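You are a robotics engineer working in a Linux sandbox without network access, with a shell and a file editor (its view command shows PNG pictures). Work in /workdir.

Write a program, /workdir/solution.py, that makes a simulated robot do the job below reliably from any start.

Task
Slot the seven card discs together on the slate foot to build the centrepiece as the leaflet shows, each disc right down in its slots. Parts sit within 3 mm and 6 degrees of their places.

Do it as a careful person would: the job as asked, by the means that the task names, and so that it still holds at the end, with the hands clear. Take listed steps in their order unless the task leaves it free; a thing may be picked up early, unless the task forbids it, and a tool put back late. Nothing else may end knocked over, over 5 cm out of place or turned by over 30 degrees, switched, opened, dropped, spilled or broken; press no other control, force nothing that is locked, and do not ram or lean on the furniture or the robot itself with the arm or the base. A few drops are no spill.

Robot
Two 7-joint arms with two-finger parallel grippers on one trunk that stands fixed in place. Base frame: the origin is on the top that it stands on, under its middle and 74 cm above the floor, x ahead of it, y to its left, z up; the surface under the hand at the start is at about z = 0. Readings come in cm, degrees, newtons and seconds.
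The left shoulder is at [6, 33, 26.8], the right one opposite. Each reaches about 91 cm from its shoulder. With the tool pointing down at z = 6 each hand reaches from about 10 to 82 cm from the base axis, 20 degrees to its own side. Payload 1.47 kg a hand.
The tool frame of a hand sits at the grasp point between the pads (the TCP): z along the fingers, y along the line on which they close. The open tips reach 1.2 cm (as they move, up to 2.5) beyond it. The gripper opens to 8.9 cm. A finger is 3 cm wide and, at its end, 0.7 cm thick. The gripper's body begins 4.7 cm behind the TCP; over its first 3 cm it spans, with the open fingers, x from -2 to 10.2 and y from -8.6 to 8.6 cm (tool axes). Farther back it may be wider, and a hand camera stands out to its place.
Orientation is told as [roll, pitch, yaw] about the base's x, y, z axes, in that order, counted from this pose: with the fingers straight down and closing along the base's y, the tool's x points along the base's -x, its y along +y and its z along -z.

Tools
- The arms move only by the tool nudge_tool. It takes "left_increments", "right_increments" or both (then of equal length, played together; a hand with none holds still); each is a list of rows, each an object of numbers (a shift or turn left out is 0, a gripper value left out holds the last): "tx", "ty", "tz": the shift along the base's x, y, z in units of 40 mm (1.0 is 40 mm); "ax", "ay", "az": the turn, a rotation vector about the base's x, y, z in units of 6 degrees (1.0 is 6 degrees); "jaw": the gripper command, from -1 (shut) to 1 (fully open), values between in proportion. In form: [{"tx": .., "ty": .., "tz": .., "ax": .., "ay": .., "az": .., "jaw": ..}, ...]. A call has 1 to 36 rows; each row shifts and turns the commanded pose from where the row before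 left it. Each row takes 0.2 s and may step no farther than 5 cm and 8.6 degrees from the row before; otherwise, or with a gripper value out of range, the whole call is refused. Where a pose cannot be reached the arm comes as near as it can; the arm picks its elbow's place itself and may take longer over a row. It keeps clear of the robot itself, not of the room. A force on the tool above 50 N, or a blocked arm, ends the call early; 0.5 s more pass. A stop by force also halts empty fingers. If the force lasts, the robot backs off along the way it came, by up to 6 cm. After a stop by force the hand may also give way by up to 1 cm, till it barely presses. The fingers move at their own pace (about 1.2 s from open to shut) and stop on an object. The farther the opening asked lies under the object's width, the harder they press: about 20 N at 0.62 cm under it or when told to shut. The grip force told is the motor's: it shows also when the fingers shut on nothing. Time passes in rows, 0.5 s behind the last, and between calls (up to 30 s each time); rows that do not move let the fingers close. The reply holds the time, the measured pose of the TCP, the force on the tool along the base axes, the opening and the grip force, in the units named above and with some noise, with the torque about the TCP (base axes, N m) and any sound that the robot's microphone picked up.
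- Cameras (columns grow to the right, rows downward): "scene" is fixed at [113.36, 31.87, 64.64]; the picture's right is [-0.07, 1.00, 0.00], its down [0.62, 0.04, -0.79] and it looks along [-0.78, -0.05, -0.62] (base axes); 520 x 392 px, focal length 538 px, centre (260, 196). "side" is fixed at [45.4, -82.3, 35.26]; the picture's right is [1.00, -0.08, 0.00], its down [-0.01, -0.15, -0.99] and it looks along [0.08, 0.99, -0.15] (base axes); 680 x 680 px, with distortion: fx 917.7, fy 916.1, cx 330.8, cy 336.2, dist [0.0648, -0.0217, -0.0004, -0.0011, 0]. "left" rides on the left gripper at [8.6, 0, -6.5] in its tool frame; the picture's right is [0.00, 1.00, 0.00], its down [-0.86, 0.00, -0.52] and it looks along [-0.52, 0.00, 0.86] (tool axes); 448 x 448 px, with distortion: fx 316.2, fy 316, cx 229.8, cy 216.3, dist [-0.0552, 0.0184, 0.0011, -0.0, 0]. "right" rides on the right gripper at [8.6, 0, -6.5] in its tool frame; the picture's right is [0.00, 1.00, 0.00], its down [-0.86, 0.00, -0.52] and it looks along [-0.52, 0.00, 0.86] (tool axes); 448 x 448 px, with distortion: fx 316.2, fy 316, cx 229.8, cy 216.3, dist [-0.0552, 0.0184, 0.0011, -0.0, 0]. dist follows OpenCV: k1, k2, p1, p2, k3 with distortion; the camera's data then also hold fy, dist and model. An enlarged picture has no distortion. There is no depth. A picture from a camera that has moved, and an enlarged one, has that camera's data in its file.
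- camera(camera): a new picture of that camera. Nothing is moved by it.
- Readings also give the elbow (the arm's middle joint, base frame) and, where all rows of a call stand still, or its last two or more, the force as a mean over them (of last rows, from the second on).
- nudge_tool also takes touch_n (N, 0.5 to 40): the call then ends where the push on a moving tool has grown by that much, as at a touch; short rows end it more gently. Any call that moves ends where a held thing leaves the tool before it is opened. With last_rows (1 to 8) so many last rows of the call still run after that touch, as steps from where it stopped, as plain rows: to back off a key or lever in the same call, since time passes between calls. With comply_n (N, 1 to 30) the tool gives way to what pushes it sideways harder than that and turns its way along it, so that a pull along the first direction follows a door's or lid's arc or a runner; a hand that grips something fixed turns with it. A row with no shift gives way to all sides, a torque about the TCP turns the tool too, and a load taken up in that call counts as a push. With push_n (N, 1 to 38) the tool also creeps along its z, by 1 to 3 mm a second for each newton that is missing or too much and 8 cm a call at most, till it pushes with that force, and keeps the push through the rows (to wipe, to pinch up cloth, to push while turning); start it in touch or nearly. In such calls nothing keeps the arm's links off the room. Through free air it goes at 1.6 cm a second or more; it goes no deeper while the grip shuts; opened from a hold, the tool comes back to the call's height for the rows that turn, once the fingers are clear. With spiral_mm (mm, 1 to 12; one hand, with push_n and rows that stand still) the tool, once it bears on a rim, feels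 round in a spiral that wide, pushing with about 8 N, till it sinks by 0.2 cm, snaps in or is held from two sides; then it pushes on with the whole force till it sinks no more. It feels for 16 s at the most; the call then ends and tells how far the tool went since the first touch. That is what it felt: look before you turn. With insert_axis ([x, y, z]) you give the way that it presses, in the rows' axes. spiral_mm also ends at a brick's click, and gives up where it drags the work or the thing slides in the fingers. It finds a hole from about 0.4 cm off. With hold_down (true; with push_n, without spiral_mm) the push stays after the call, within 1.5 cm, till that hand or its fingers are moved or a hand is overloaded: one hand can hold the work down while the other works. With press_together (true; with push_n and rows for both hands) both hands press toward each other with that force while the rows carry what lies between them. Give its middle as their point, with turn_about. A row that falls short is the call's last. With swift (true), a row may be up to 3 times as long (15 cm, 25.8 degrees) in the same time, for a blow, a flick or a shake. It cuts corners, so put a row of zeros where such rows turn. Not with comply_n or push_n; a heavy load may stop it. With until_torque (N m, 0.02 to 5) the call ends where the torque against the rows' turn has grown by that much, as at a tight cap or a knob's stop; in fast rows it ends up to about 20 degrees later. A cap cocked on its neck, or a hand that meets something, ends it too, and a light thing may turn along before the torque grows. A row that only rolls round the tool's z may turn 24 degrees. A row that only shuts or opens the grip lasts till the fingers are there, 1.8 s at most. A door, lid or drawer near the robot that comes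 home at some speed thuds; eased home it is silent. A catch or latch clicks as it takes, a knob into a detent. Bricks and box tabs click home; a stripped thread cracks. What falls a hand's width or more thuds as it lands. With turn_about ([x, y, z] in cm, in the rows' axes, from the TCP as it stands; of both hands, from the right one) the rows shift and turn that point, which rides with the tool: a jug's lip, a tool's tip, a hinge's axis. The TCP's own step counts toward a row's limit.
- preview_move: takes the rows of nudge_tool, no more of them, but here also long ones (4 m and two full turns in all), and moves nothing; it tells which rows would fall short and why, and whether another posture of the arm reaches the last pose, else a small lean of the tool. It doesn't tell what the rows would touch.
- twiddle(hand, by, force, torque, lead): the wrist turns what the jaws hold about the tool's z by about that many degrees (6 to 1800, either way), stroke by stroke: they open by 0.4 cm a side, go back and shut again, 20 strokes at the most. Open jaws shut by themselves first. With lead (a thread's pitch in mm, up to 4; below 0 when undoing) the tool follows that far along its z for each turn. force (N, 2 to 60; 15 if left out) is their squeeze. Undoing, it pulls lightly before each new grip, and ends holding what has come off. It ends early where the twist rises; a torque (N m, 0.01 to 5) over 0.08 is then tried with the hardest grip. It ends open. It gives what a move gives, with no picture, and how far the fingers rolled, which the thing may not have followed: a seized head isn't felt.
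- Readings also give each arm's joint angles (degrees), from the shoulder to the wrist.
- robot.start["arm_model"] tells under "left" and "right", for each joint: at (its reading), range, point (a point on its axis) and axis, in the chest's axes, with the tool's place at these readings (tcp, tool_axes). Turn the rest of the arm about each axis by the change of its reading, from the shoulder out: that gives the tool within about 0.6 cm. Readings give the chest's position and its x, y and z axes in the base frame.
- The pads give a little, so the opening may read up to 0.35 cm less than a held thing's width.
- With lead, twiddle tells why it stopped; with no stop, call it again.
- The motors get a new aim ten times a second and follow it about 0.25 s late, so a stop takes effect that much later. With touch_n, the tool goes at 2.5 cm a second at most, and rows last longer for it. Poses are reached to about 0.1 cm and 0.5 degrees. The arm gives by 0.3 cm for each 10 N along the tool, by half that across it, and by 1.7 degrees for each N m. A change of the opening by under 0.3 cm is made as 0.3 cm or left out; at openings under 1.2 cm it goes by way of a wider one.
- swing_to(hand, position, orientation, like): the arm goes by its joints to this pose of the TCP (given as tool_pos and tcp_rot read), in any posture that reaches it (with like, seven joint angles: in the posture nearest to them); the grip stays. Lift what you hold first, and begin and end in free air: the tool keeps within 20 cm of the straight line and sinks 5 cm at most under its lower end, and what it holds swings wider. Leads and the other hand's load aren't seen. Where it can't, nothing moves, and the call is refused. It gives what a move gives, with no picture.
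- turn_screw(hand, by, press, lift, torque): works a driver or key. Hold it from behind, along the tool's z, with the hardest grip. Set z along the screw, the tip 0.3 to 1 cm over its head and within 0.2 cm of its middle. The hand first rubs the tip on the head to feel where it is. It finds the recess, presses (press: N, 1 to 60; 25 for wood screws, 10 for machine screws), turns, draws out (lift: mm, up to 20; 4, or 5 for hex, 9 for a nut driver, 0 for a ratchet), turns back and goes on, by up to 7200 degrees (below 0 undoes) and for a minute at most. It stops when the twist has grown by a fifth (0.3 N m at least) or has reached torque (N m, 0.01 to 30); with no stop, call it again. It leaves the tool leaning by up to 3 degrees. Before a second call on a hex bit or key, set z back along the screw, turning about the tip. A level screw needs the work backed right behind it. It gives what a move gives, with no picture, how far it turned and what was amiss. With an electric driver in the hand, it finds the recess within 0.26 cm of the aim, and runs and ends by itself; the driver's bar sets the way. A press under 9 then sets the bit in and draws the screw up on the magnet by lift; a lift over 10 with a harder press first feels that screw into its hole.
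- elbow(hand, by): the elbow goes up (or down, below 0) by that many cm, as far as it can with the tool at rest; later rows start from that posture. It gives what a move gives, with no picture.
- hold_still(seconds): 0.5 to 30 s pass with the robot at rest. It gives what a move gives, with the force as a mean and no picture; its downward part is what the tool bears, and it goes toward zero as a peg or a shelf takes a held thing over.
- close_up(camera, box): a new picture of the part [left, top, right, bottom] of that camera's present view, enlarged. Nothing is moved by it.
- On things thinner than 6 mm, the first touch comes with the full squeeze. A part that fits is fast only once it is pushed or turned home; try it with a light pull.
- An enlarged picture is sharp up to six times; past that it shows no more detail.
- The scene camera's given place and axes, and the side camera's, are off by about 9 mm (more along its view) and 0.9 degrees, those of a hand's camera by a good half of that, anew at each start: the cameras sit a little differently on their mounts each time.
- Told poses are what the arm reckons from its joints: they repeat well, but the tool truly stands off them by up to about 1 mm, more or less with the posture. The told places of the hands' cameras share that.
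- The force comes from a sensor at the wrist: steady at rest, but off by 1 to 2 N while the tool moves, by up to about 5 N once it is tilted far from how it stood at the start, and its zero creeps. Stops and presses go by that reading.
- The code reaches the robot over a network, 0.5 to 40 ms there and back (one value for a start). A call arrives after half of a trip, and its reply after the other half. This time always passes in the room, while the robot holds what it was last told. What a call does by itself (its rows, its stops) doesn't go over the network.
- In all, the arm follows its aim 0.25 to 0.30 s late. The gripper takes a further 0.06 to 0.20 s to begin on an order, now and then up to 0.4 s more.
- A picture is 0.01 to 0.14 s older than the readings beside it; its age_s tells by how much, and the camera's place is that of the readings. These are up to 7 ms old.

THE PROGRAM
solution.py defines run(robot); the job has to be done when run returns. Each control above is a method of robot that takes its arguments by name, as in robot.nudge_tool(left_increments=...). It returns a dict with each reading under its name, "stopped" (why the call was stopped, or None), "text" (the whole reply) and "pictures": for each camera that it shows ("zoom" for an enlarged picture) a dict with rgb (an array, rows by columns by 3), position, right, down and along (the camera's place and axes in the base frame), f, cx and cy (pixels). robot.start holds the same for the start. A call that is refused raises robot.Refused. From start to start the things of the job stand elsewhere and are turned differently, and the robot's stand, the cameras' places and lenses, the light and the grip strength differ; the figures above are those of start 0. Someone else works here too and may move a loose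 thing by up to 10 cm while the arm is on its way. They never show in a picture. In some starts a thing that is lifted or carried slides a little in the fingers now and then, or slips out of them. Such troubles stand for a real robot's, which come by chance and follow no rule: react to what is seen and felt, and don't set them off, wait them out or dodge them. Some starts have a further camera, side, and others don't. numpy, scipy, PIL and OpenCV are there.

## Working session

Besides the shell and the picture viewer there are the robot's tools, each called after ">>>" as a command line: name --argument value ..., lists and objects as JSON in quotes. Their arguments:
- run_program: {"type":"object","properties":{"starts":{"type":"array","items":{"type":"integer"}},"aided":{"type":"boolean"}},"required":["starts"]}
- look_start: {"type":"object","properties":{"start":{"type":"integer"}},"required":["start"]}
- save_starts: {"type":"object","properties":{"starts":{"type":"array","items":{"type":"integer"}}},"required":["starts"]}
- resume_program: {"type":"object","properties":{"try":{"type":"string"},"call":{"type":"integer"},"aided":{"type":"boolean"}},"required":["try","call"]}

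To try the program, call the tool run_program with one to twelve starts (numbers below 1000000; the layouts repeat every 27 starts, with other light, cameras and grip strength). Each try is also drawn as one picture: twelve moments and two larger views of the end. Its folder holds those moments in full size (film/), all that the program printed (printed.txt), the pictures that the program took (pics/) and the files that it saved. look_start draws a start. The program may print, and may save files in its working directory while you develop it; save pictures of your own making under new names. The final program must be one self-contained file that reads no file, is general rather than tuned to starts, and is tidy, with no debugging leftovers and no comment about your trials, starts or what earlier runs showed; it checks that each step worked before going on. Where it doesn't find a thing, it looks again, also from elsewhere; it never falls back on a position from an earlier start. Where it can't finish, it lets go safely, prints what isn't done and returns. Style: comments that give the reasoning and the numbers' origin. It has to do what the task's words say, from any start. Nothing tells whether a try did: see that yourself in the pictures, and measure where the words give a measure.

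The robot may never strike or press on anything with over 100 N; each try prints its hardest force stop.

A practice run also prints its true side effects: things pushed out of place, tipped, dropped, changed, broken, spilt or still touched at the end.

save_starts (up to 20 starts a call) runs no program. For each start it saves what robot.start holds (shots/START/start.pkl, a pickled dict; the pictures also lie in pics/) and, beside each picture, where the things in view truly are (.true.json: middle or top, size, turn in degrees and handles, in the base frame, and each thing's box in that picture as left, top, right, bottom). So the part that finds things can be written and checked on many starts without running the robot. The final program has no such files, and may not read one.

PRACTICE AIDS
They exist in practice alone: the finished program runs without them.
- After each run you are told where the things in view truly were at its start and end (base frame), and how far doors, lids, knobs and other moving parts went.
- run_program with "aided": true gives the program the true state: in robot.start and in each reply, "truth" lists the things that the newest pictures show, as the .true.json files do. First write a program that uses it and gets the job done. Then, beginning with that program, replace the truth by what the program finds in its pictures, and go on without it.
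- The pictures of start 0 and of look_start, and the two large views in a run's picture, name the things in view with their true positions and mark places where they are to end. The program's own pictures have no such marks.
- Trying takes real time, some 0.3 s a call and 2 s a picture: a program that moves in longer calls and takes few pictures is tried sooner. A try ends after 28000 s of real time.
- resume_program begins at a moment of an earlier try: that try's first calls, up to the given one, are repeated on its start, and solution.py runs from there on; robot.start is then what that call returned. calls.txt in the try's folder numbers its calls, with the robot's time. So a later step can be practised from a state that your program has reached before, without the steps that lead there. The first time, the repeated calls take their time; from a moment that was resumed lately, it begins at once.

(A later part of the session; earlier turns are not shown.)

```bash
cd /workdir && cat src/f_body.py
```

```text
# ---------------------------------------------------------------- moving and looking

GAP = 1.8                       # the jaws' opening round a disc's faces: room for 7 mm of error each side
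RIM_GAP = 2 * RADIUS + 0.7      # and round its rim: little more, for the tips go forward as the jaws shut
WALL_MARGIN = 4.0               # a wall may stand right at the table's edge, which the pictures place to about 2
# One finger as the hand's camera sees it (tool y, and z from its tip), a little too large; it hides things.
FINGER = Plate([(-0.05, 0.1), (-0.05, -7), (3.8, -7), (2.4, -3.4), (1.6, -3.2), (1.6, -1.1), (0.8, -1.1), (0.8, 0.1)],
               3.4, 2.0)


def other(hand):
    return HANDS[hand == HANDS[0]]


def fingers(tool, opening):
    return [(FINGER, tool @ pose(y=side * opening / 2, z=tip_reach(opening), yaw=side * 90)) for side in (-1, 1)]


class Hold:
    """A disc in a hand; `place` is its pose in the tool's frame."""

    def __init__(self, hand, disc, place):
        self.hand, self.disc, self.place = hand, disc, place
        self.by_rim = bool(abs(place[1, 1]) < 0.5)
        self.width, self.opening = (2 * RADIUS, RIM_GAP) if self.by_rim else (THICK, GAP)

    def spin(self):
        """Of a disc held by its faces: the turn about the tool's y from the fingers' direction to its top."""
        return math.degrees(math.atan2(self.place[0, 2], self.place[2, 2]))

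    def squared(self):
        """The hold once the pads have pushed the disc to their middle and, if they meet its faces, flat."""
        x, _, z = self.place[:3, 3]
        if self.by_rim:
            return Hold(self.hand, self.disc, pose(y=-self.place[1, 3]) @ self.place)
        return Hold(self.hand, self.disc, pose(x, 0, z, spin=self.spin()))


class Body:
    """The robot: its readings, its moves and its cameras."""

    def __init__(self, robot, things):
        self.robot, self.things, self.readings = robot, things, dict(robot.start)
        self.arms = {hand: Arm(robot.start["arm_model"][hand], robot.start["chest position"]) for hand in HANDS}
        self.lenses = {name: View(picture) for name, picture in robot.start["pictures"].items()}
        self.mounts = {hand: inv(self.tool(hand)) @ self.lenses[hand].camera for hand in HANDS}
        self.camera_errors = {}     # from a hand camera's told pose to its true one, once measured
        self.table_tints = {}       # for each camera, the table's tint in each whole picture
        self.floor = 0.0            # the hands stay above this while a thing's place is unknown
        self.load = None            # the hold on the disc that is being carried
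        self.exits = {}             # for a hand that is at work, the pose to draw back to; None for straight up
        self.failed = []            # (hand, pose) of strokes and looks that came to nothing
        arms = np.vstack([self.spheres(hand) for hand in HANDS])
        # No wall stands where the arms are, nor where their shoulders turn.
        self.free = hull(circles(np.vstack([arms, *((*arm.shoulder, 13) for arm in self.arms.values())])))
        self.table = circles([(*arm.shoulder, 5) for arm in self.arms.values()])       # points that span what is known of it
        # The trunk's socket, and the arms' columns and their flanges.
        self.bases = [upright(0, 0, 5, 5)] + [upright(*arm.shoulder[:2], *size)
                                              for arm in self.arms.values() for size in ((5, 20), (6.3, 1.3))]
        cameras = [(*lens.camera[:3, 3], 4) for lens in self.lenses.values()]
        self.fixtures = np.vstack([TRUNK_BALLS, *(ball for ball in cameras if cdist([ball[:3]], arms[:, :3]).min() > 13)])

    def call(self, control, **arguments):
        """Use a control; every reply is checked for a disc that is no longer in the fingers."""
        reply = getattr(self.robot, control)(**arguments)
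        self.readings.update(reply)
        if self.load and not self.grips(self.load):
            load, self.load = self.load, None
            raise Astray(load.disc, (self.tool(load.hand) @ load.place)[:3, 3], "has slipped out of the fingers")
        return reply

    def tool(self, hand):
        T = pose(*self.readings[hand + "_tool_pos"])
        T[:3, :3] = Rotation.from_euler("xyz", self.readings[hand + "_tcp_rot"], degrees=True).as_matrix()
        return T @ DOWN

    def joints(self, hand):
        return np.array(self.readings[hand + "_joint angles"], float)

    def opening(self, hand):
        return self.readings[hand + "_gripper_width"]

    def spheres(self, hand, last_link=7):
        arm = self.arms[hand]
        return np.c_[arm.centres(self.joints(hand))[0], arm.radii][arm.link <= last_link]

    def known(self):
        return [thing for thing in self.things if thing.T is not None]

    def solids(self, without=None):
        return [solid for thing in self.known() for solid in thing.solids(without=without)]

    def hindrances(self, without=None):
        """What the fingers have to miss; the robot stops them 2 short of its own bases."""
        return self.solids(without) + grown(self.bases, 2.2)

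    def plates(self, without=None):
        return [plate for thing in self.known() for plate in thing.plates(without)]

    def strays(self):
        return [plate for thing in self.known() if isinstance(thing, Stray) for plate in thing.plates()]

    # The jaws

    def jaws(self, hand, opening):
        self.call("nudge_tool", **{hand + "_increments": [{"jaw": 2 * opening / FULL_OPENING - 1}]})
        self.arms[hand].cover(max(opening, GAP))

    def grips(self, hold):
        """Whether the fingers press on something of the disc's size."""
        least, most = (hold.width - 0.35, hold.width + 0.2) if hold.by_rim else (THICK / 2, 2 * THICK)
        return least < self.opening(hold.hand) < most and self.readings[hold.hand + "_grip_force"] > 2

    def pinch(self, hold):
        """Shut the jaws on a disc; edge to edge they are only asked for their least step, 0.3, under its width."""
        self.jaws(hold.hand, hold.width - 0.3 if hold.by_rim else 0)
        if not self.grips(hold):
            self.call("hold_still", seconds=0.5)        # the gripper now and then begins late
        if not self.grips(hold):
            print("   pinch", self.opening(hold.hand), self.readings[hold.hand + "_grip_force"])  #D
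            self.jaws(hold.hand, hold.opening)
            raise Trouble(f"the fingers did not close on the {hold.disc.colour} disc")

    def let_go(self):
        load, self.load = self.load, None
        self.jaws(load.hand, load.opening)
        return load

    # Straight moves, close to the work

    def move(self, hand, T, step=2.5, rest=0, **options):
        """Go straight to T; returns why the move was stopped, if it was."""
        here = self.tool(hand)
        shift, turning = T[:3, 3] - here[:3, 3], rotvec(T @ inv(here))
        count = max(1, math.ceil(np.linalg.norm(shift) / step), math.ceil(np.linalg.norm(turning) / 6))
        row = dict(zip(("tx", "ty", "tz", "ax", "ay", "az"), (np.r_[shift / 4, turning / 6] / count).tolist()))
        rows = [row] * count + [{"tx": 0.0}] * rest
        stopped = self.call("nudge_tool", **{hand + "_increments": rows}, **options)["stopped"]
        if stopped and "on something outside" in stopped:
            raise Bump(f"the {hand} arm was stopped on its way: {stopped}")
        return stopped

    def lift(self, hand, rise, **options):
        return self.move(hand, pose(z=rise) @ self.tool(hand), **options)

    def settle(self, hand, T, point):
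        """Bring a point of the tool to where it is at T, as closely as the joints' friction lets it."""
        for _ in range(4):
            here = self.tool(hand)
            miss = carry(T, point) - carry(here, point)
            askew = apart(T, here) > 0.4
            if np.linalg.norm(miss[:2]) < 0.05 and abs(miss[2]) < 0.12 and not askew:
                break
            # A joint that comes unstuck overshoots, so a small miss is only made up in part.
            self.move(hand, T if askew or np.linalg.norm(miss) > 0.2 else pose(*0.6 * miss) @ here, rest=2)
        return np.linalg.norm(carry(T, point) - carry(self.tool(hand), point))

    def reach(self, hand, T, point):
        """Go to T with a light touch, where nothing should be in the way."""
        if self.move(hand, T, touch_n=5):
            raise Trouble(f"the {hand} hand touched something on its way")
        if self.settle(hand, T, point) > 0.25:
            raise NoWay(f"the {hand} arm falls short")

    def exit(self, hand):
        return above(self.tool(hand), self.solids()) if self.exits[hand] is None else self.exits[hand]

    def withdraw(self):
        """Draw back any hand that is at work."""
        for hand in list(self.exits):
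            far = self.exit(hand)
            if self.move(hand, far):        # a disc that has just been lost can end a move once more
                self.move(hand, far)
            del self.exits[hand]

    # Swings, through free air

    def planner(self, hand, alone=False):
        """alone: as if the other arm, apart from its column, had already made room, unless it is at work."""
        # Nor does a wall stand where a hand is meant to work, or where the leaflet's reader would sit.
        spots = [(*carry(thing.T, (0, -80, 0)), 20) if isinstance(thing, Leaflet) else (*where[:3, 3], 14)
                 for thing in self.known() if not isinstance(thing, Stray) for where, _ in thing.solids()]
        table = shrunk(self.table, WALL_MARGIN, np.mean([arm.shoulder[:2] for arm in self.arms.values()], 0))
        area = ConvexHull(np.vstack([self.free, table, circles(spots)]))
        spheres = self.spheres(other(hand), 1 if alone and other(hand) not in self.exits else 7)
        if other(hand) in self.exits:
            back = (self.exit(other(hand)) - self.tool(other(hand)))[:3, 3]
            spheres = np.vstack([spheres, spheres[self.arms[other(hand)].link >= 4] + (*back, 0)])
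        # A disc is carried low, so that it would not fall far; an empty hand keeps farther off.
        comfort = 3 if self.load and self.load.hand == hand else 5
        return Planner(self.arms[hand], self.solids(), np.vstack([self.fixtures, spheres]), area, self.floor, comfort,
                       [there for used, there in self.failed if used == hand])

    def swing(self, hand, goal):
        """Go to a posture by a clear way; the way is planned anew wherever the arm did otherwise."""
        arm, refused, way = self.arms[hand], [], []
        for _ in range(14):
            way = way or self.planner(hand).way(self.joints(hand), goal, refused)
            q = way.pop(0)
            T = arm.tool(q)
            orientation = Rotation.from_matrix((T @ DOWN)[:3, :3]).as_euler("xyz", degrees=True)
            try:
                stopped = self.call("swing_to", hand=hand, position=T[:3, 3].tolist(),
                                    orientation=orientation.tolist(), like=q.tolist())["stopped"]
            except self.robot.Refused:
                refused, way = refused + [q], []
                if sum(np.array_equal(q, goal) for q in refused) > 2:
                    break
                continue
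            if stopped and "left the tool" not in stopped:
                raise Bump(f"the {hand} arm was stopped on its way: {stopped}")
            if not way and not stopped:
                return
            if stopped or np.abs(self.joints(hand) - q).max() > 8:
                way = []
        raise NoWay(f"the {hand} arm found no way")

    def make_room(self, hand, postures):
        """Move the other arm aside if it is close to any of these postures."""
        idle, arm = self.arms[other(hand)], self.arms[hand]
        used, radii = arm.centres(postures).reshape(-1, 3), np.tile(arm.radii, len(postures))
        movable = idle.link >= 2

        def crowding(q):
            gaps = (cdist(idle.centres(q)[0, movable], used) - radii).min(1) - idle.radii[movable]
            wanted = np.where(idle.link[movable] > 2, 10, 5)
            return np.max(np.maximum(wanted - gaps, 0) ** 2 / 2 + 20 * np.maximum(2.5 - gaps, 0))

        now = self.joints(other(hand))
        if crowding(now) < 3 or other(hand) in self.exits:
            return
        # Resting postures, with the hand high and pointing down.  While the upper arm stands about upright,
        # joints 1 and 3 can turn against each other, which swings the shoulder's bulge out of the way.
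        rests = np.array([(idle.mirror * bearing - twisted, back, twisted, 85 - back, 0, 95, 0)
                          for bearing in range(-105, 106, 15) for back in (-5, -20) for twisted in range(-90, 91, 30)], float)
        rests = rests[np.all((rests > idle.low + 10) & (rests < idle.high - 10), axis=1)]
        planner = self.planner(other(hand))
        costs = planner.risk(rests) + [crowding(q) + planner.overhang(np.linspace(now, q, 7)).max(initial=0) for q in rests]
        costs += np.abs(rests[:, 2]) / 45 + np.abs(rests - now)[:, :6].max(1) / 60
        for best in np.argsort(costs)[:4]:
            if costs[best] < crowding(now):
                with contextlib.suppress(NoWay):
                    return self.swing(other(hand), rests[best])

    def go(self, hand, posture, then=()):
        """Swing to a posture, with room for the postures that are to follow it."""
        self.make_room(hand, np.vstack([np.linspace(self.joints(hand), posture, 6), *then]))
        self.swing(hand, posture)

    def begin(self, hand, stroke, then=()):
        """Swing to the top of a stroke."""
        if stroke.cost == np.inf:
            raise NoWay(f"the {hand} hand cannot work there")
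        self.go(hand, stroke.at_far, [stroke.at_work, *then])
        self.exits[hand] = None

    def visit(self, choices, near=None):
        """Go to the handiest of several (penalty, hand, pose); returns that hand."""
        planners, options = {hand: self.planner(hand, alone=True) for hand in HANDS}, []
        for penalty, hand, T in sorted(choices, key=lambda choice: choice[0]):
            if len(options) >= 3 and penalty > options[2][0]:
                break
            cost, q = planners[hand].posture(T, self.joints(hand) if near is None else near)
            if cost < np.inf:
                options = sorted(options + [(penalty + cost + planners[hand].discredit(T), hand, q)], key=lambda option: option[0])
        for _, hand, q in options[:3]:
            try:
                self.go(hand, q)
                return hand
            except NoWay:
                pass
        raise NoWay("no hand can get to a place to look from")

    # Pictures

    def look(self, camera, points=None, still=False):
        """A picture of the present view, enlarged to just take in these points."""
        lens, box = self.lenses[camera], None
        if camera in HANDS:
            if not still:
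                self.call("hold_still", seconds=0.5)        # the arm trails its aim, the picture the readings
            lens.camera = self.tool(camera) @ self.mounts[camera]
        if points is not None:
            pixels = lens.project(points)
            low, high = np.clip([pixels.min(0) - 10, pixels.max(0) + 10], 0, lens.size)
            if np.all(high - low > 20) and np.all(high - low < 0.9 * lens.size):
                box = [*np.floor(low).astype(int).tolist(), *np.ceil(high).astype(int).tolist()]
        if box:
            view = View(self.call("close_up", camera=camera, box=box)["pictures"]["zoom"])
        else:
            view = View(self.call("camera", camera=camera)["pictures"][camera])
        if camera in HANDS:
            view.camera = view.camera @ self.camera_errors.get(camera, np.eye(4))
            view.in_front = fingers(self.tool(camera), self.opening(camera))
        standing = [self.spheres(hand, 4 if hand == camera else 7) for hand in HANDS]
        view.blank(np.vstack([TRUNK_BALLS, *standing]), grown(self.bases, 0.6))
        # Colours are judged against the table's, which only whole pictures show enough of.
        seen = self.table_tints.setdefault(camera, [])
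        if not box:
            seen.append(table_tint(view))
        view.balance = np.median(seen or [table_tint(view)], 0)
        if not box:
            self.table = hull(np.vstack([self.table, table_spots(view)]))
        return view
```

```bash
cd /workdir && cat src/g_find.py src/h_measure.py
```

```text
# ---------------------------------------------------------------- finding things by their colours

# Each material's ln(red / green), ln(green / blue) and ln(green), less those of the teal table top
# in the same picture, and their scatter; measured over many cameras and lights.
PAINTS = {"table": ((0.04, 0.00, 0.0), (0.05, 0.035, 0.4)),
          "wood": ((0.49, 0.29, 0.0), (0.08, 0.10, 0.25)),
          "slate": ((0.27, -0.03, -0.35), (0.04, 0.03, 0.22)),
          "brass": ((0.48, 0.75, -0.7), (0.08, 0.18, 0.5)),
          "paper": ((0.31, 0.06, 0.4), (0.05, 0.04, 0.3)),
          "pink": ((0.60, 0.09, -0.1), (0.05, 0.05, 0.3)),
          "grey": ((0.32, 0.06, 0.25), (0.05, 0.06, 0.3)),
          "green": ((0.05, 0.30, 0.1), (0.05, 0.06, 0.3)),
          "gold": ((0.45, 0.58, 0.2), (0.06, 0.08, 0.3))}
CARDS = ("pink", "grey", "green", "gold")


def tint(rgb):
    red, green, blue = np.moveaxis(np.log(np.asarray(rgb, np.float32) + 4), -1, 0)
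    return np.stack([red - green, green - blue, green], axis=-1)


def unlikeness(tints, paint):
    middle, scatter = PAINTS[paint]
    return np.sum(((tints - middle) / scatter) ** 2, axis=-1)


def table_tint(view):
    """The tint of the table: that of the most teal fifth of the open pixels that are not nearly black."""
    tints = tint(cv2.GaussianBlur(view.rgb, (0, 0), 0.8))[view.open >= view.open.max()]
    tints = tints[tints[:, 2] >= min(3.5, np.median(tints[:, 2]))]
    redness = tints[:, 0] - 0.6 * tints[:, 1]
    # The limits are the table's under the strongest colour casts, in case little of it shows.
    return np.clip(np.median(tints[redness <= np.percentile(redness, 20)], 0), (-0.45, -0.22, 4.0), (-0.17, 0.06, 5.2))


def balanced(view):
    return tint(cv2.GaussianBlur(view.rgb, (0, 0), 0.8)) - view.balance


def bare_table(view):
    """The mask of the pixels that surely show the table.

    The sky in the window is of its hue but brighter, and its mirror image in the pane is dimmer and patchy.
    """
    tints = balanced(view)
    bare = (unlikeness(tints, "table") < 6.8) & (np.abs(tints[..., 2]) < 0.45)
    patches = cv2.connectedComponents(cv2.erode(bare.astype(np.uint8) * view.open, np.ones((9, 9))))[1]
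    return (patches > 0) & (np.bincount(patches.ravel())[patches] > 1000)


def table_spots(view):
    """Places where a picture shows the table, drawn 6% towards the camera to allow for its errors."""
    rays, eye = view.rays(np.argwhere(bare_table(view))[::7, ::-1]), view.camera[:3, 3]
    rays = rays[rays[:, 2] < -0.3]
    return (eye - 0.94 * rays * eye[2] / rays[:, 2:])[:, :2]


class Glance:
    """A whole picture, sorted by material."""

    def __init__(self, view):
        self.view, tints = view, balanced(view)
        like = {paint: 1 / (1 + (unlikeness(tints, paint) / 9) ** 3) for paint in PAINTS}
        table, wood = like["table"], like["wood"]
        card = np.max([like[paint] for paint in CARDS], 0)
        dark = np.clip(3 * (cv2.blur(tints[..., 2], (61, 61)) - tints[..., 2]), 0, 1) * (1 - table)
        # The brown floor passes for wood or brass, but lies outside the table's outline.
        top = cv2.erode((table > 0.7).astype(np.uint8) * view.open, np.ones((5, 5)))
        if top.any():
            cv2.fillConvexPoly(top, cv2.convexHull(cv2.findNonZero(top)), 1)
        top = cv2.dilate(top, np.ones((9, 9)))
        # What each kind of spot gains or loses by what is seen there.  Bare table round a thing
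        # proves little by itself, so it gains little.
        gains = {"table": 1.3 * table - 0.8,
                 "board": top * np.maximum(2 * wood, 0.9 * card) - table - 0.6,
                 "card": 1.2 * np.maximum(card, wood) - table - 0.5,
                 "slate": 2 * top * np.maximum(like["slate"], like["brass"] / 2) - table - 0.7,
                 "brass": 3 * top * cv2.dilate(like["brass"], np.ones((5, 5))) - table - 1,
                 "paper": 1.5 * like["paper"] * (1 - dark) - 2 * table - 0.6,
                 "print": 3 * dark - 2 * table - 1}
        self.gains = {kind: (gain * view.open).astype(np.float32) for kind, gain in gains.items()}

    def score(self, spots, places):
        """How well a thing's spots fit this picture, for each of the places (x, y, yaw)."""
        view, total = self.view, np.zeros(len(places), np.float32)
        eye, axes = view.camera[:3, 3], view.camera[:3, :3].astype(np.float32)
        turns = turn(2, places[:, 2]).astype(np.float32)
        away = (np.c_[places[:, :2], 0 * places[:, 0]] - eye).astype(np.float32)
        away_own = np.einsum("nji,nj->ni", turns, away)
        origin, to_camera = away @ axes, np.einsum("ji,njk->nik", axes, turns)
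        for kind, point, normal in spots:
            q = origin + to_camera @ point
            pixels = (view.centre + view.f * q[:, :2] / np.maximum(q[:, 2:], 1e-3)).clip(0, view.size - 1).astype(int)
            facing = -(away_own + point) @ normal / np.maximum(q[:, 2], 1e-3)
            total += self.gains[kind][pixels[:, 1], pixels[:, 0]] * np.clip(4 * facing - 0.3, 0, 1)
        # A near picture counts for more than a far one.
        return total / len(spots) * np.minimum(view.f / np.linalg.norm(away, axis=1) / 6, 2)


def spots_of(thing):
    """Sample spots on and round a thing: (kind, point, the side from which it shows)."""
    up, spots = (0, 0, 1), []
    circle = turn(2, np.arange(15, 360, 30))[:, :, 0]
    if isinstance(thing, Leaflet):
        def panel(foot, x, s):
            slope = np.array([0, LEAFLET_RIDGE - foot, LEAFLET_TOP])
            return (x, foot, 0) + s * unit(slope), (0, np.sign(foot) * slope[2], abs(slope[1]))

        spots += [("paper", *panel(LEAFLET_FRONT, x, s)) for x in (-20, -7, 7, 20) for s in (1, 13.5, 28.5)]
        spots += [("paper", *panel(LEAFLET_FRONT, x, 6.3)) for x in (-9, 4.5, 19.5)]
        spots += [("paper", *panel(LEAFLET_BACK, x, s)) for x in (-20, 0, 20) for s in (4, 25)]
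        # The dark round plan at the lower right, and the foot drawn at the upper left.
        spots += [("print", *panel(LEAFLET_FRONT, 12.5 + 3.5 * x, 6.3 + 3.5 * s)) for x, s, _ in circle[::2]]
        spots += [("print", *panel(LEAFLET_FRONT, x, 18)) for x in (-17, -13)]
        spots += [("table", (x, LEAFLET_FRONT - 2, 0), (0, -1, 0.6)) for x in range(-20, 21, 8)]
        spots += [("table", (x, y, 0), (x, 0, 12)) for x in (-23.5, 23.5) for y in (-8, -2, 6)]
        spots += [("table", (x, LEAFLET_BACK + 2.5, 0), (0, 1, 0.3)) for x in (-16, 0, 16)]
    elif isinstance(thing, Rack):
        end = thing.length / 2
        spots += [("board", (x, y, RACK_TOP), up) for x in (-2.9, 0, 2.9) for y in np.linspace(0.7 - end, end - 0.7, 7)]
        spots += [("table", (x, y, 0), (x, 0, 2)) for x in (-5, 5) for y in np.linspace(1 - end, end - 1, 5)]
        spots += [("table", (x, side * (end + 1.8), 0), (0, side, 0.6)) for x in (-2.5, 0, 2.5) for side in (-1, 1)]
    else:
        spots += [("slate", (5.2 * x, 5.2 * y, FOOT_TOP), (x, y, 1 if thing.discs() else 4)) for x, y, _ in circle]
        spots += [("table", (7.6 * x, 7.6 * y, 0), (x, y, 1)) for x, y, _ in circle]
        if len(thing.discs()) < 3:
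            spots += [("brass", (x, y, FOOT_TOP + 1.5), up) for x in (-2.7, 0, 2.7) for y in PAIR]
    for disc, x, side in itertools.product(thing.discs(), (-2.2, 2.2), (-1, 1)):
        spots.append(("card", carry(disc.place, (x, 0, 1.2)), side * disc.place[:3, 1]))
    return [(kind, np.float32(point), np.float32(unit(np.array(side, float)))) for kind, point, side in spots]


def doubt(places, refuted):
    """How often a close look near each place has been in vain."""
    return sum(np.linalg.norm(places[:, :2] - T[:2, 3], axis=1) < 4 for T in refuted)


def likeliest(thing, glances, places, count=1, middle=None, refuted=()):
    """The best (score, pose) of a thing among the places (x, y, yaw), each polished, none close to another.

    Of places that no picture shows, those nearest to `middle` come first.
    """
    spots = spots_of(thing)

    def scores(some):
        total, doubts = sum(glance.score(spots, some) for glance in glances), doubt(some, refuted)
        total = np.minimum(total, total * 0.4 ** doubts) - doubts / 4
        return total if middle is None else total - np.hypot(*(some[:, :2] - middle).T) / 2000

    found, rough = [], scores(places)
    while len(found) < count and len(places):
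        starts = places[np.argsort(-rough)[:5]]
        for step in (1.0, 0.5):
            starts = (starts[:, None] + np.array(list(itertools.product((-1, 0, 1), repeat=3))) * (step, step, 5 * step)).reshape(-1, 3)
            fine = scores(starts)
            starts = starts[np.argsort(-fine)[:5]]
        found.append((fine.max(), pose(*starts[0, :2], 0, starts[0, 2])))
        far = np.hypot(*(places[:, :2] - starts[0, :2]).T) > 8
        places, rough = places[far], rough[far]
    return sorted(found, key=lambda entry: -entry[0])


def places_in(low, high, step, yaws):
    return np.stack(np.meshgrid(np.arange(low[0], high[0], step), np.arange(low[1], high[1], step), yaws), -1).reshape(-1, 3)


class Trace:
    """Where a picture shows a card's colour that the known things do not account for: 1 if so, -1 if not."""

    def __init__(self, view, colour, things, table):
        self.view, tints = view, balanced(view)
        unlike = {paint: unlikeness(tints, paint) for paint in PAINTS}
        # The floor beside the table is as brown as the racks, and the leaflet has discs printed on it.
        unlike["paper"] = unlike[colour]
        rival, covered = np.minimum(np.minimum(unlike["table"], unlike["wood"]), 36), np.zeros(view.open.shape, bool)
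        for T, half, paint in (solid for thing in things for solid in thing.painted_solids()):
            mask = view.shadow(corners(grown([(T, half)], 0.2))) > 0
            rival, covered = np.where(mask, np.minimum(rival, unlike[paint]), rival), covered | mask
        gain = np.tanh((rival - unlike[colour]) / 6)
        # Walls pass for grey card and the floor for gold, so what shows beyond the table counts for nothing.
        rays, eye = view.rays(np.argwhere(np.ones(gain.shape))[:, ::-1]), view.camera[:3, 3]
        beyond = outside(eye - rays * eye[2] / np.minimum(rays[:, 2:], -0.01), ConvexHull(table)).reshape(gain.shape) > 1
        # Where a known thing shows, the disc may still lie behind it.
        self.gain = np.where(covered, np.maximum(gain, -0.1), gain) * view.open * ~beyond

    def guesses(self, count):
        """Middles and normals of discs that would cover some of the coloured pixels: flat ones, and others."""
        weights = np.maximum(cv2.blur(self.gain, (7, 7)), 1e-2).ravel() ** 3
        rows, columns = np.unravel_index(RANDOM.choice(weights.size, count, p=weights / weights.sum()), self.gain.shape)
        rays = self.view.rays(np.c_[columns, rows])
        flat, eye = RANDOM.random(count) < 0.3, self.view.camera[:3, 3]
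        heights = np.where(flat, THICK / 2, RANDOM.exponential(5, count))
        middles = eye + rays * ((heights - eye[2]) / np.minimum(rays[:, 2], -0.1))[:, None]
        return np.c_[middles, np.where(flat[:, None], (0, 0, 1), unit(RANDOM.normal(size=(count, 3))))]

    def mean(self, points):
        columns, rows = np.moveaxis(np.clip(self.view.project(points) + 0.5, 0, self.view.size - 1).astype(int), -1, 0)
        return self.gain[rows, columns].mean(1)

    def score(self, faces, middles, normals):
        """The gain over each disc's face, by the area that it takes up against a disc that lies flat below."""
        eye = self.view.camera[:3, 3]
        facing = np.abs(np.sum(unit(eye - middles) * normals, 1)) + THICK / RADIUS
        # A patch that goes on all round the disc is too large to be it.
        halo = self.mean(middles[:, None] + ring(RADIUS + 1, 12)[:, ::2] @ self.view.camera[:3, :2].T)
        return (self.mean(faces) - np.maximum(halo, 0)) * facing * (eye[2] / np.maximum(eye[2] - middles[:, 2], 8)) ** 2


def likeliest_disc(traces, solids, near, refuted):
    """The (score, pose but for its spin) of the disc that best explains the traces, by breeding guesses."""
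    face = np.vstack([ring(radius, count) for radius, count in ((1.3, 5), (2.4, 10), (3.2, 15))])

    def axes(normals):
        level = unit(np.cross(normals, (1e-3, 2e-3, 1)))
        return np.stack([level, normals, np.cross(level, normals)], axis=-1)

    def scores(guesses):
        middles, normals = guesses[:, :3], unit(guesses[:, 3:])
        offsets = np.einsum("nij,pj->npi", axes(normals), face)
        seen = sum(trace.score(middles[:, None] + offsets, middles, normals) for trace in traces)
        # It seldom rolls far from where it was lost.  And it has to rest on something, without being sunk into it.
        seen = np.minimum(seen, seen / (1 + np.hypot(*(middles - near)[:, :2].T) / 15))
        body = middles[:, None] + offsets * RADIUS / 3.2
        gap = np.minimum(body[..., 2], distance(body, solids)).min(1)
        return seen * 0.5 ** doubt(middles, refuted) - 0.1 * len(traces) * np.maximum(np.abs(gap) - 0.4, 0)

    guesses = np.vstack([trace.guesses(2400 // len(traces)) for trace in traces])
    for size in np.geomspace(1.2, 0.1, 10):
        best = guesses[np.argsort(-scores(guesses))[:40]]
        steps = RANDOM.normal(size=(20, 40, 6)) * size * (1, 1, 0.6, 0.2, 0.2, 0.2)
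        guesses = np.vstack([best, *(best + steps)])
    fine = scores(guesses)
    best, T = guesses[np.argmax(fine)], np.eye(4)
    T[:3] = np.c_[axes(unit(best[3:])), best[:3]]
    return fine.max(), T


# ---------------------------------------------------------------- measuring things

def viewpoint(target, yaw, height, back=0.0, aside=0.0, slant=0.0):
    """A tool pose over a target, drawn back to its camera's side and slanted that way about the target."""
    return pose(*target, yaw, -slant) @ pose(-back, aside, height) @ DOWN


def around(T, margin):
    """Points round the disc at T."""
    return corners(grown([(T, DISC_SOLID)], margin))


def facing(view, T):
    """From 1 or -1 for a camera square to one or the other face of the disc at T, to 0 for one that sees it edge-on."""
    return unit(carry(inv(T), view.camera[:3, 3]))[1]


def locate(thing, T, views, spread, others=()):
    """Fit a thing's place on the table (x, y, z, yaw) to pictures, from T on; returns it and the fit."""
    T = pose(z=-T[2, 3]) @ T
    others = [*others, *((part.plate, T @ part.place) for part in thing.screens)]
    fit = Fit(views, lambda x: thing.laid_out(T @ pose(*x)), spread, others).search().search(0.25).refine()
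    debug("locate " + thing.name, fit, T @ pose(*fit.x))  #D
    return T @ pose(*fit.x), fit


def free_fit(plate, T, views, spread, others=(), reaches=(7, 5, 4, 3, 2, 2), search=False):
    """Fit one plate, free in all six ways; returns its pose and the fit."""
    fit = Fit(views, lambda x: [(plate, T @ twist(x))], spread, others)
    if search:
        fit.search().search(0.25)
    return T @ twist(fit.refine(reaches).x), fit


def loose_fit(plate, T, views, others=()):
    """Fit a disc whose pose is known roughly and whose spin not at all: first its rim, then its slots."""
    T, _ = free_fit(BLANK, T, views, (0.7, 0.7, 0.7, 10, 0.01, 10), others, search=True)
    spins, fits = np.arange(0, 360, 4), []
    tallies = np.array([Fit(views, lambda x: [(plate, T @ pose(spin=spin + x[0]))], [2], others).refine([4]).tally() for spin in spins])
    for _ in range(4):
        spin = spins[np.argmax(tallies)]
        tallies[np.abs(wrap(spins - spin)) < 10] = tallies.min()
        fits.append(free_fit(plate, T @ pose(spin=spin), views, (0.2, 0.2, 0.2, 2, 2, 2), others))
    print("   spins", [(round(angles(inv(T) @ found)[1]), int(fit.tally())) for found, fit in fits])  #D
    return max(fits, key=lambda found: found[1].tally())


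def misfits(view, T, others):
    """How badly the disc at T fits each kind of card, by its tint and by its slots; None if it hardly shows."""
    eye, side = view.camera[:3, 3], facing(view, T)
    # Spots on its upper part that miss the slots and the gold disc's heart.
    points = carry(T, [(x, np.sign(side) * THICK / 2, z) for x in np.linspace(-2.8, 2.8, 15) for z in np.linspace(-1, 2, 7)
                       if 1.7 < math.hypot(x, z) < 3.0 and (z < 1.5 or abs(x) < 1.5)])
    points = points[view.inside(view.project(points))]
    for plate, where in others + view.in_front:
        points = points[~plate.hides(carry(inv(where), eye), carry(inv(where), points))]
    if len(points) < 8 or abs(side) < 0.15:
        return None
    columns, rows = np.rint(view.project(points)).astype(int).T
    seen = np.median(balanced(view)[rows, columns], 0)
    tallies = {colour: free_fit(DISC[colour], T, [view], (0.2, 0.1, 0.1, 0.5, 3, 1), others)[1].tally() for colour in CARDS}
    print("   card", seen, [round(float(unlikeness(seen, c))) for c in CARDS], [int(tallies[c]) for c in CARDS])  #D
    return {colour: unlikeness(seen, colour) - tallies[colour] / 2 for colour in CARDS}


def in_fingers(view, hold, tool):
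    """The hold as the hand's own picture shows it, or as it was if the disc cannot be made out.

    A disc that is held by its faces shows edge-on, which only tells where its plane is.
    """
    plate, T = hold.disc.plate, tool @ hold.place
    if hold.by_rim:
        found, fit = loose_fit(plate, T, [view])
        found = min((found @ same for same in symmetries(hold.disc.colour)), key=lambda alike: apart(alike, T))
        if fit.slot_support() < 0.55:
            return hold
    else:
        fit = Fit([view], lambda x: [(plate, T @ pose(y=x[0]))], [0.15]).search().refine()
        found = T @ pose(y=fit.x[0])
    debug("in fingers", fit, inv(tool) @ found)  #D
    return Hold(hold.hand, hold.disc, inv(tool) @ found) if fit.support() > 0.55 else hold


def in_plane(view, hold, tool, others):
    """The hold as a picture of the disc's face shows it, or None; and whether its slots showed how it is spun.

    Its weight may have slid it down by as much as the fingers overlap it, and turned it a little.
    """
    T, others, found = tool @ hold.place, others + fingers(tool, THICK), []
    for sunk in np.arange(0, 2.6, 0.8):
        start = pose(*sunk * (T[2, 1] * T[:3, 1] - (0, 0, 1))) @ T
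        fit = Fit([view], lambda x, start=start: [(BLANK, start @ pose(x[0], 0, x[1]))], (0.9, 0.9), others).search().refine()
        found.append((fit.support(), fit.parts(fit.x)[0][1], fit))
    share, T, fit = max(found, key=lambda entry: entry[0])
    debug("in plane", fit, inv(tool) @ T, np.round([f[0] for f in found], 2))  #D
    if share < 0.55:
        return None, False
    found = []
    for spin in range(-20, 21, 4):
        fit = Fit([view], lambda x, spin=spin: [(hold.disc.plate, T @ pose(x[0], 0, x[1], spin=spin + x[2]))], (0.05, 0.05, 2), others)
        found.append((fit.refine((4, 3, 2, 2)).slot_support(), fit.parts(fit.x)[0][1], fit))
    share, spun, fit = max(found, key=lambda entry: entry[0])
    debug("in plane slots", fit, inv(tool) @ spun, np.round([f[0] for f in found], 2))  #D
    return Hold(hold.hand, hold.disc, inv(tool) @ (spun if share > 0.55 else T)), share > 0.55
```

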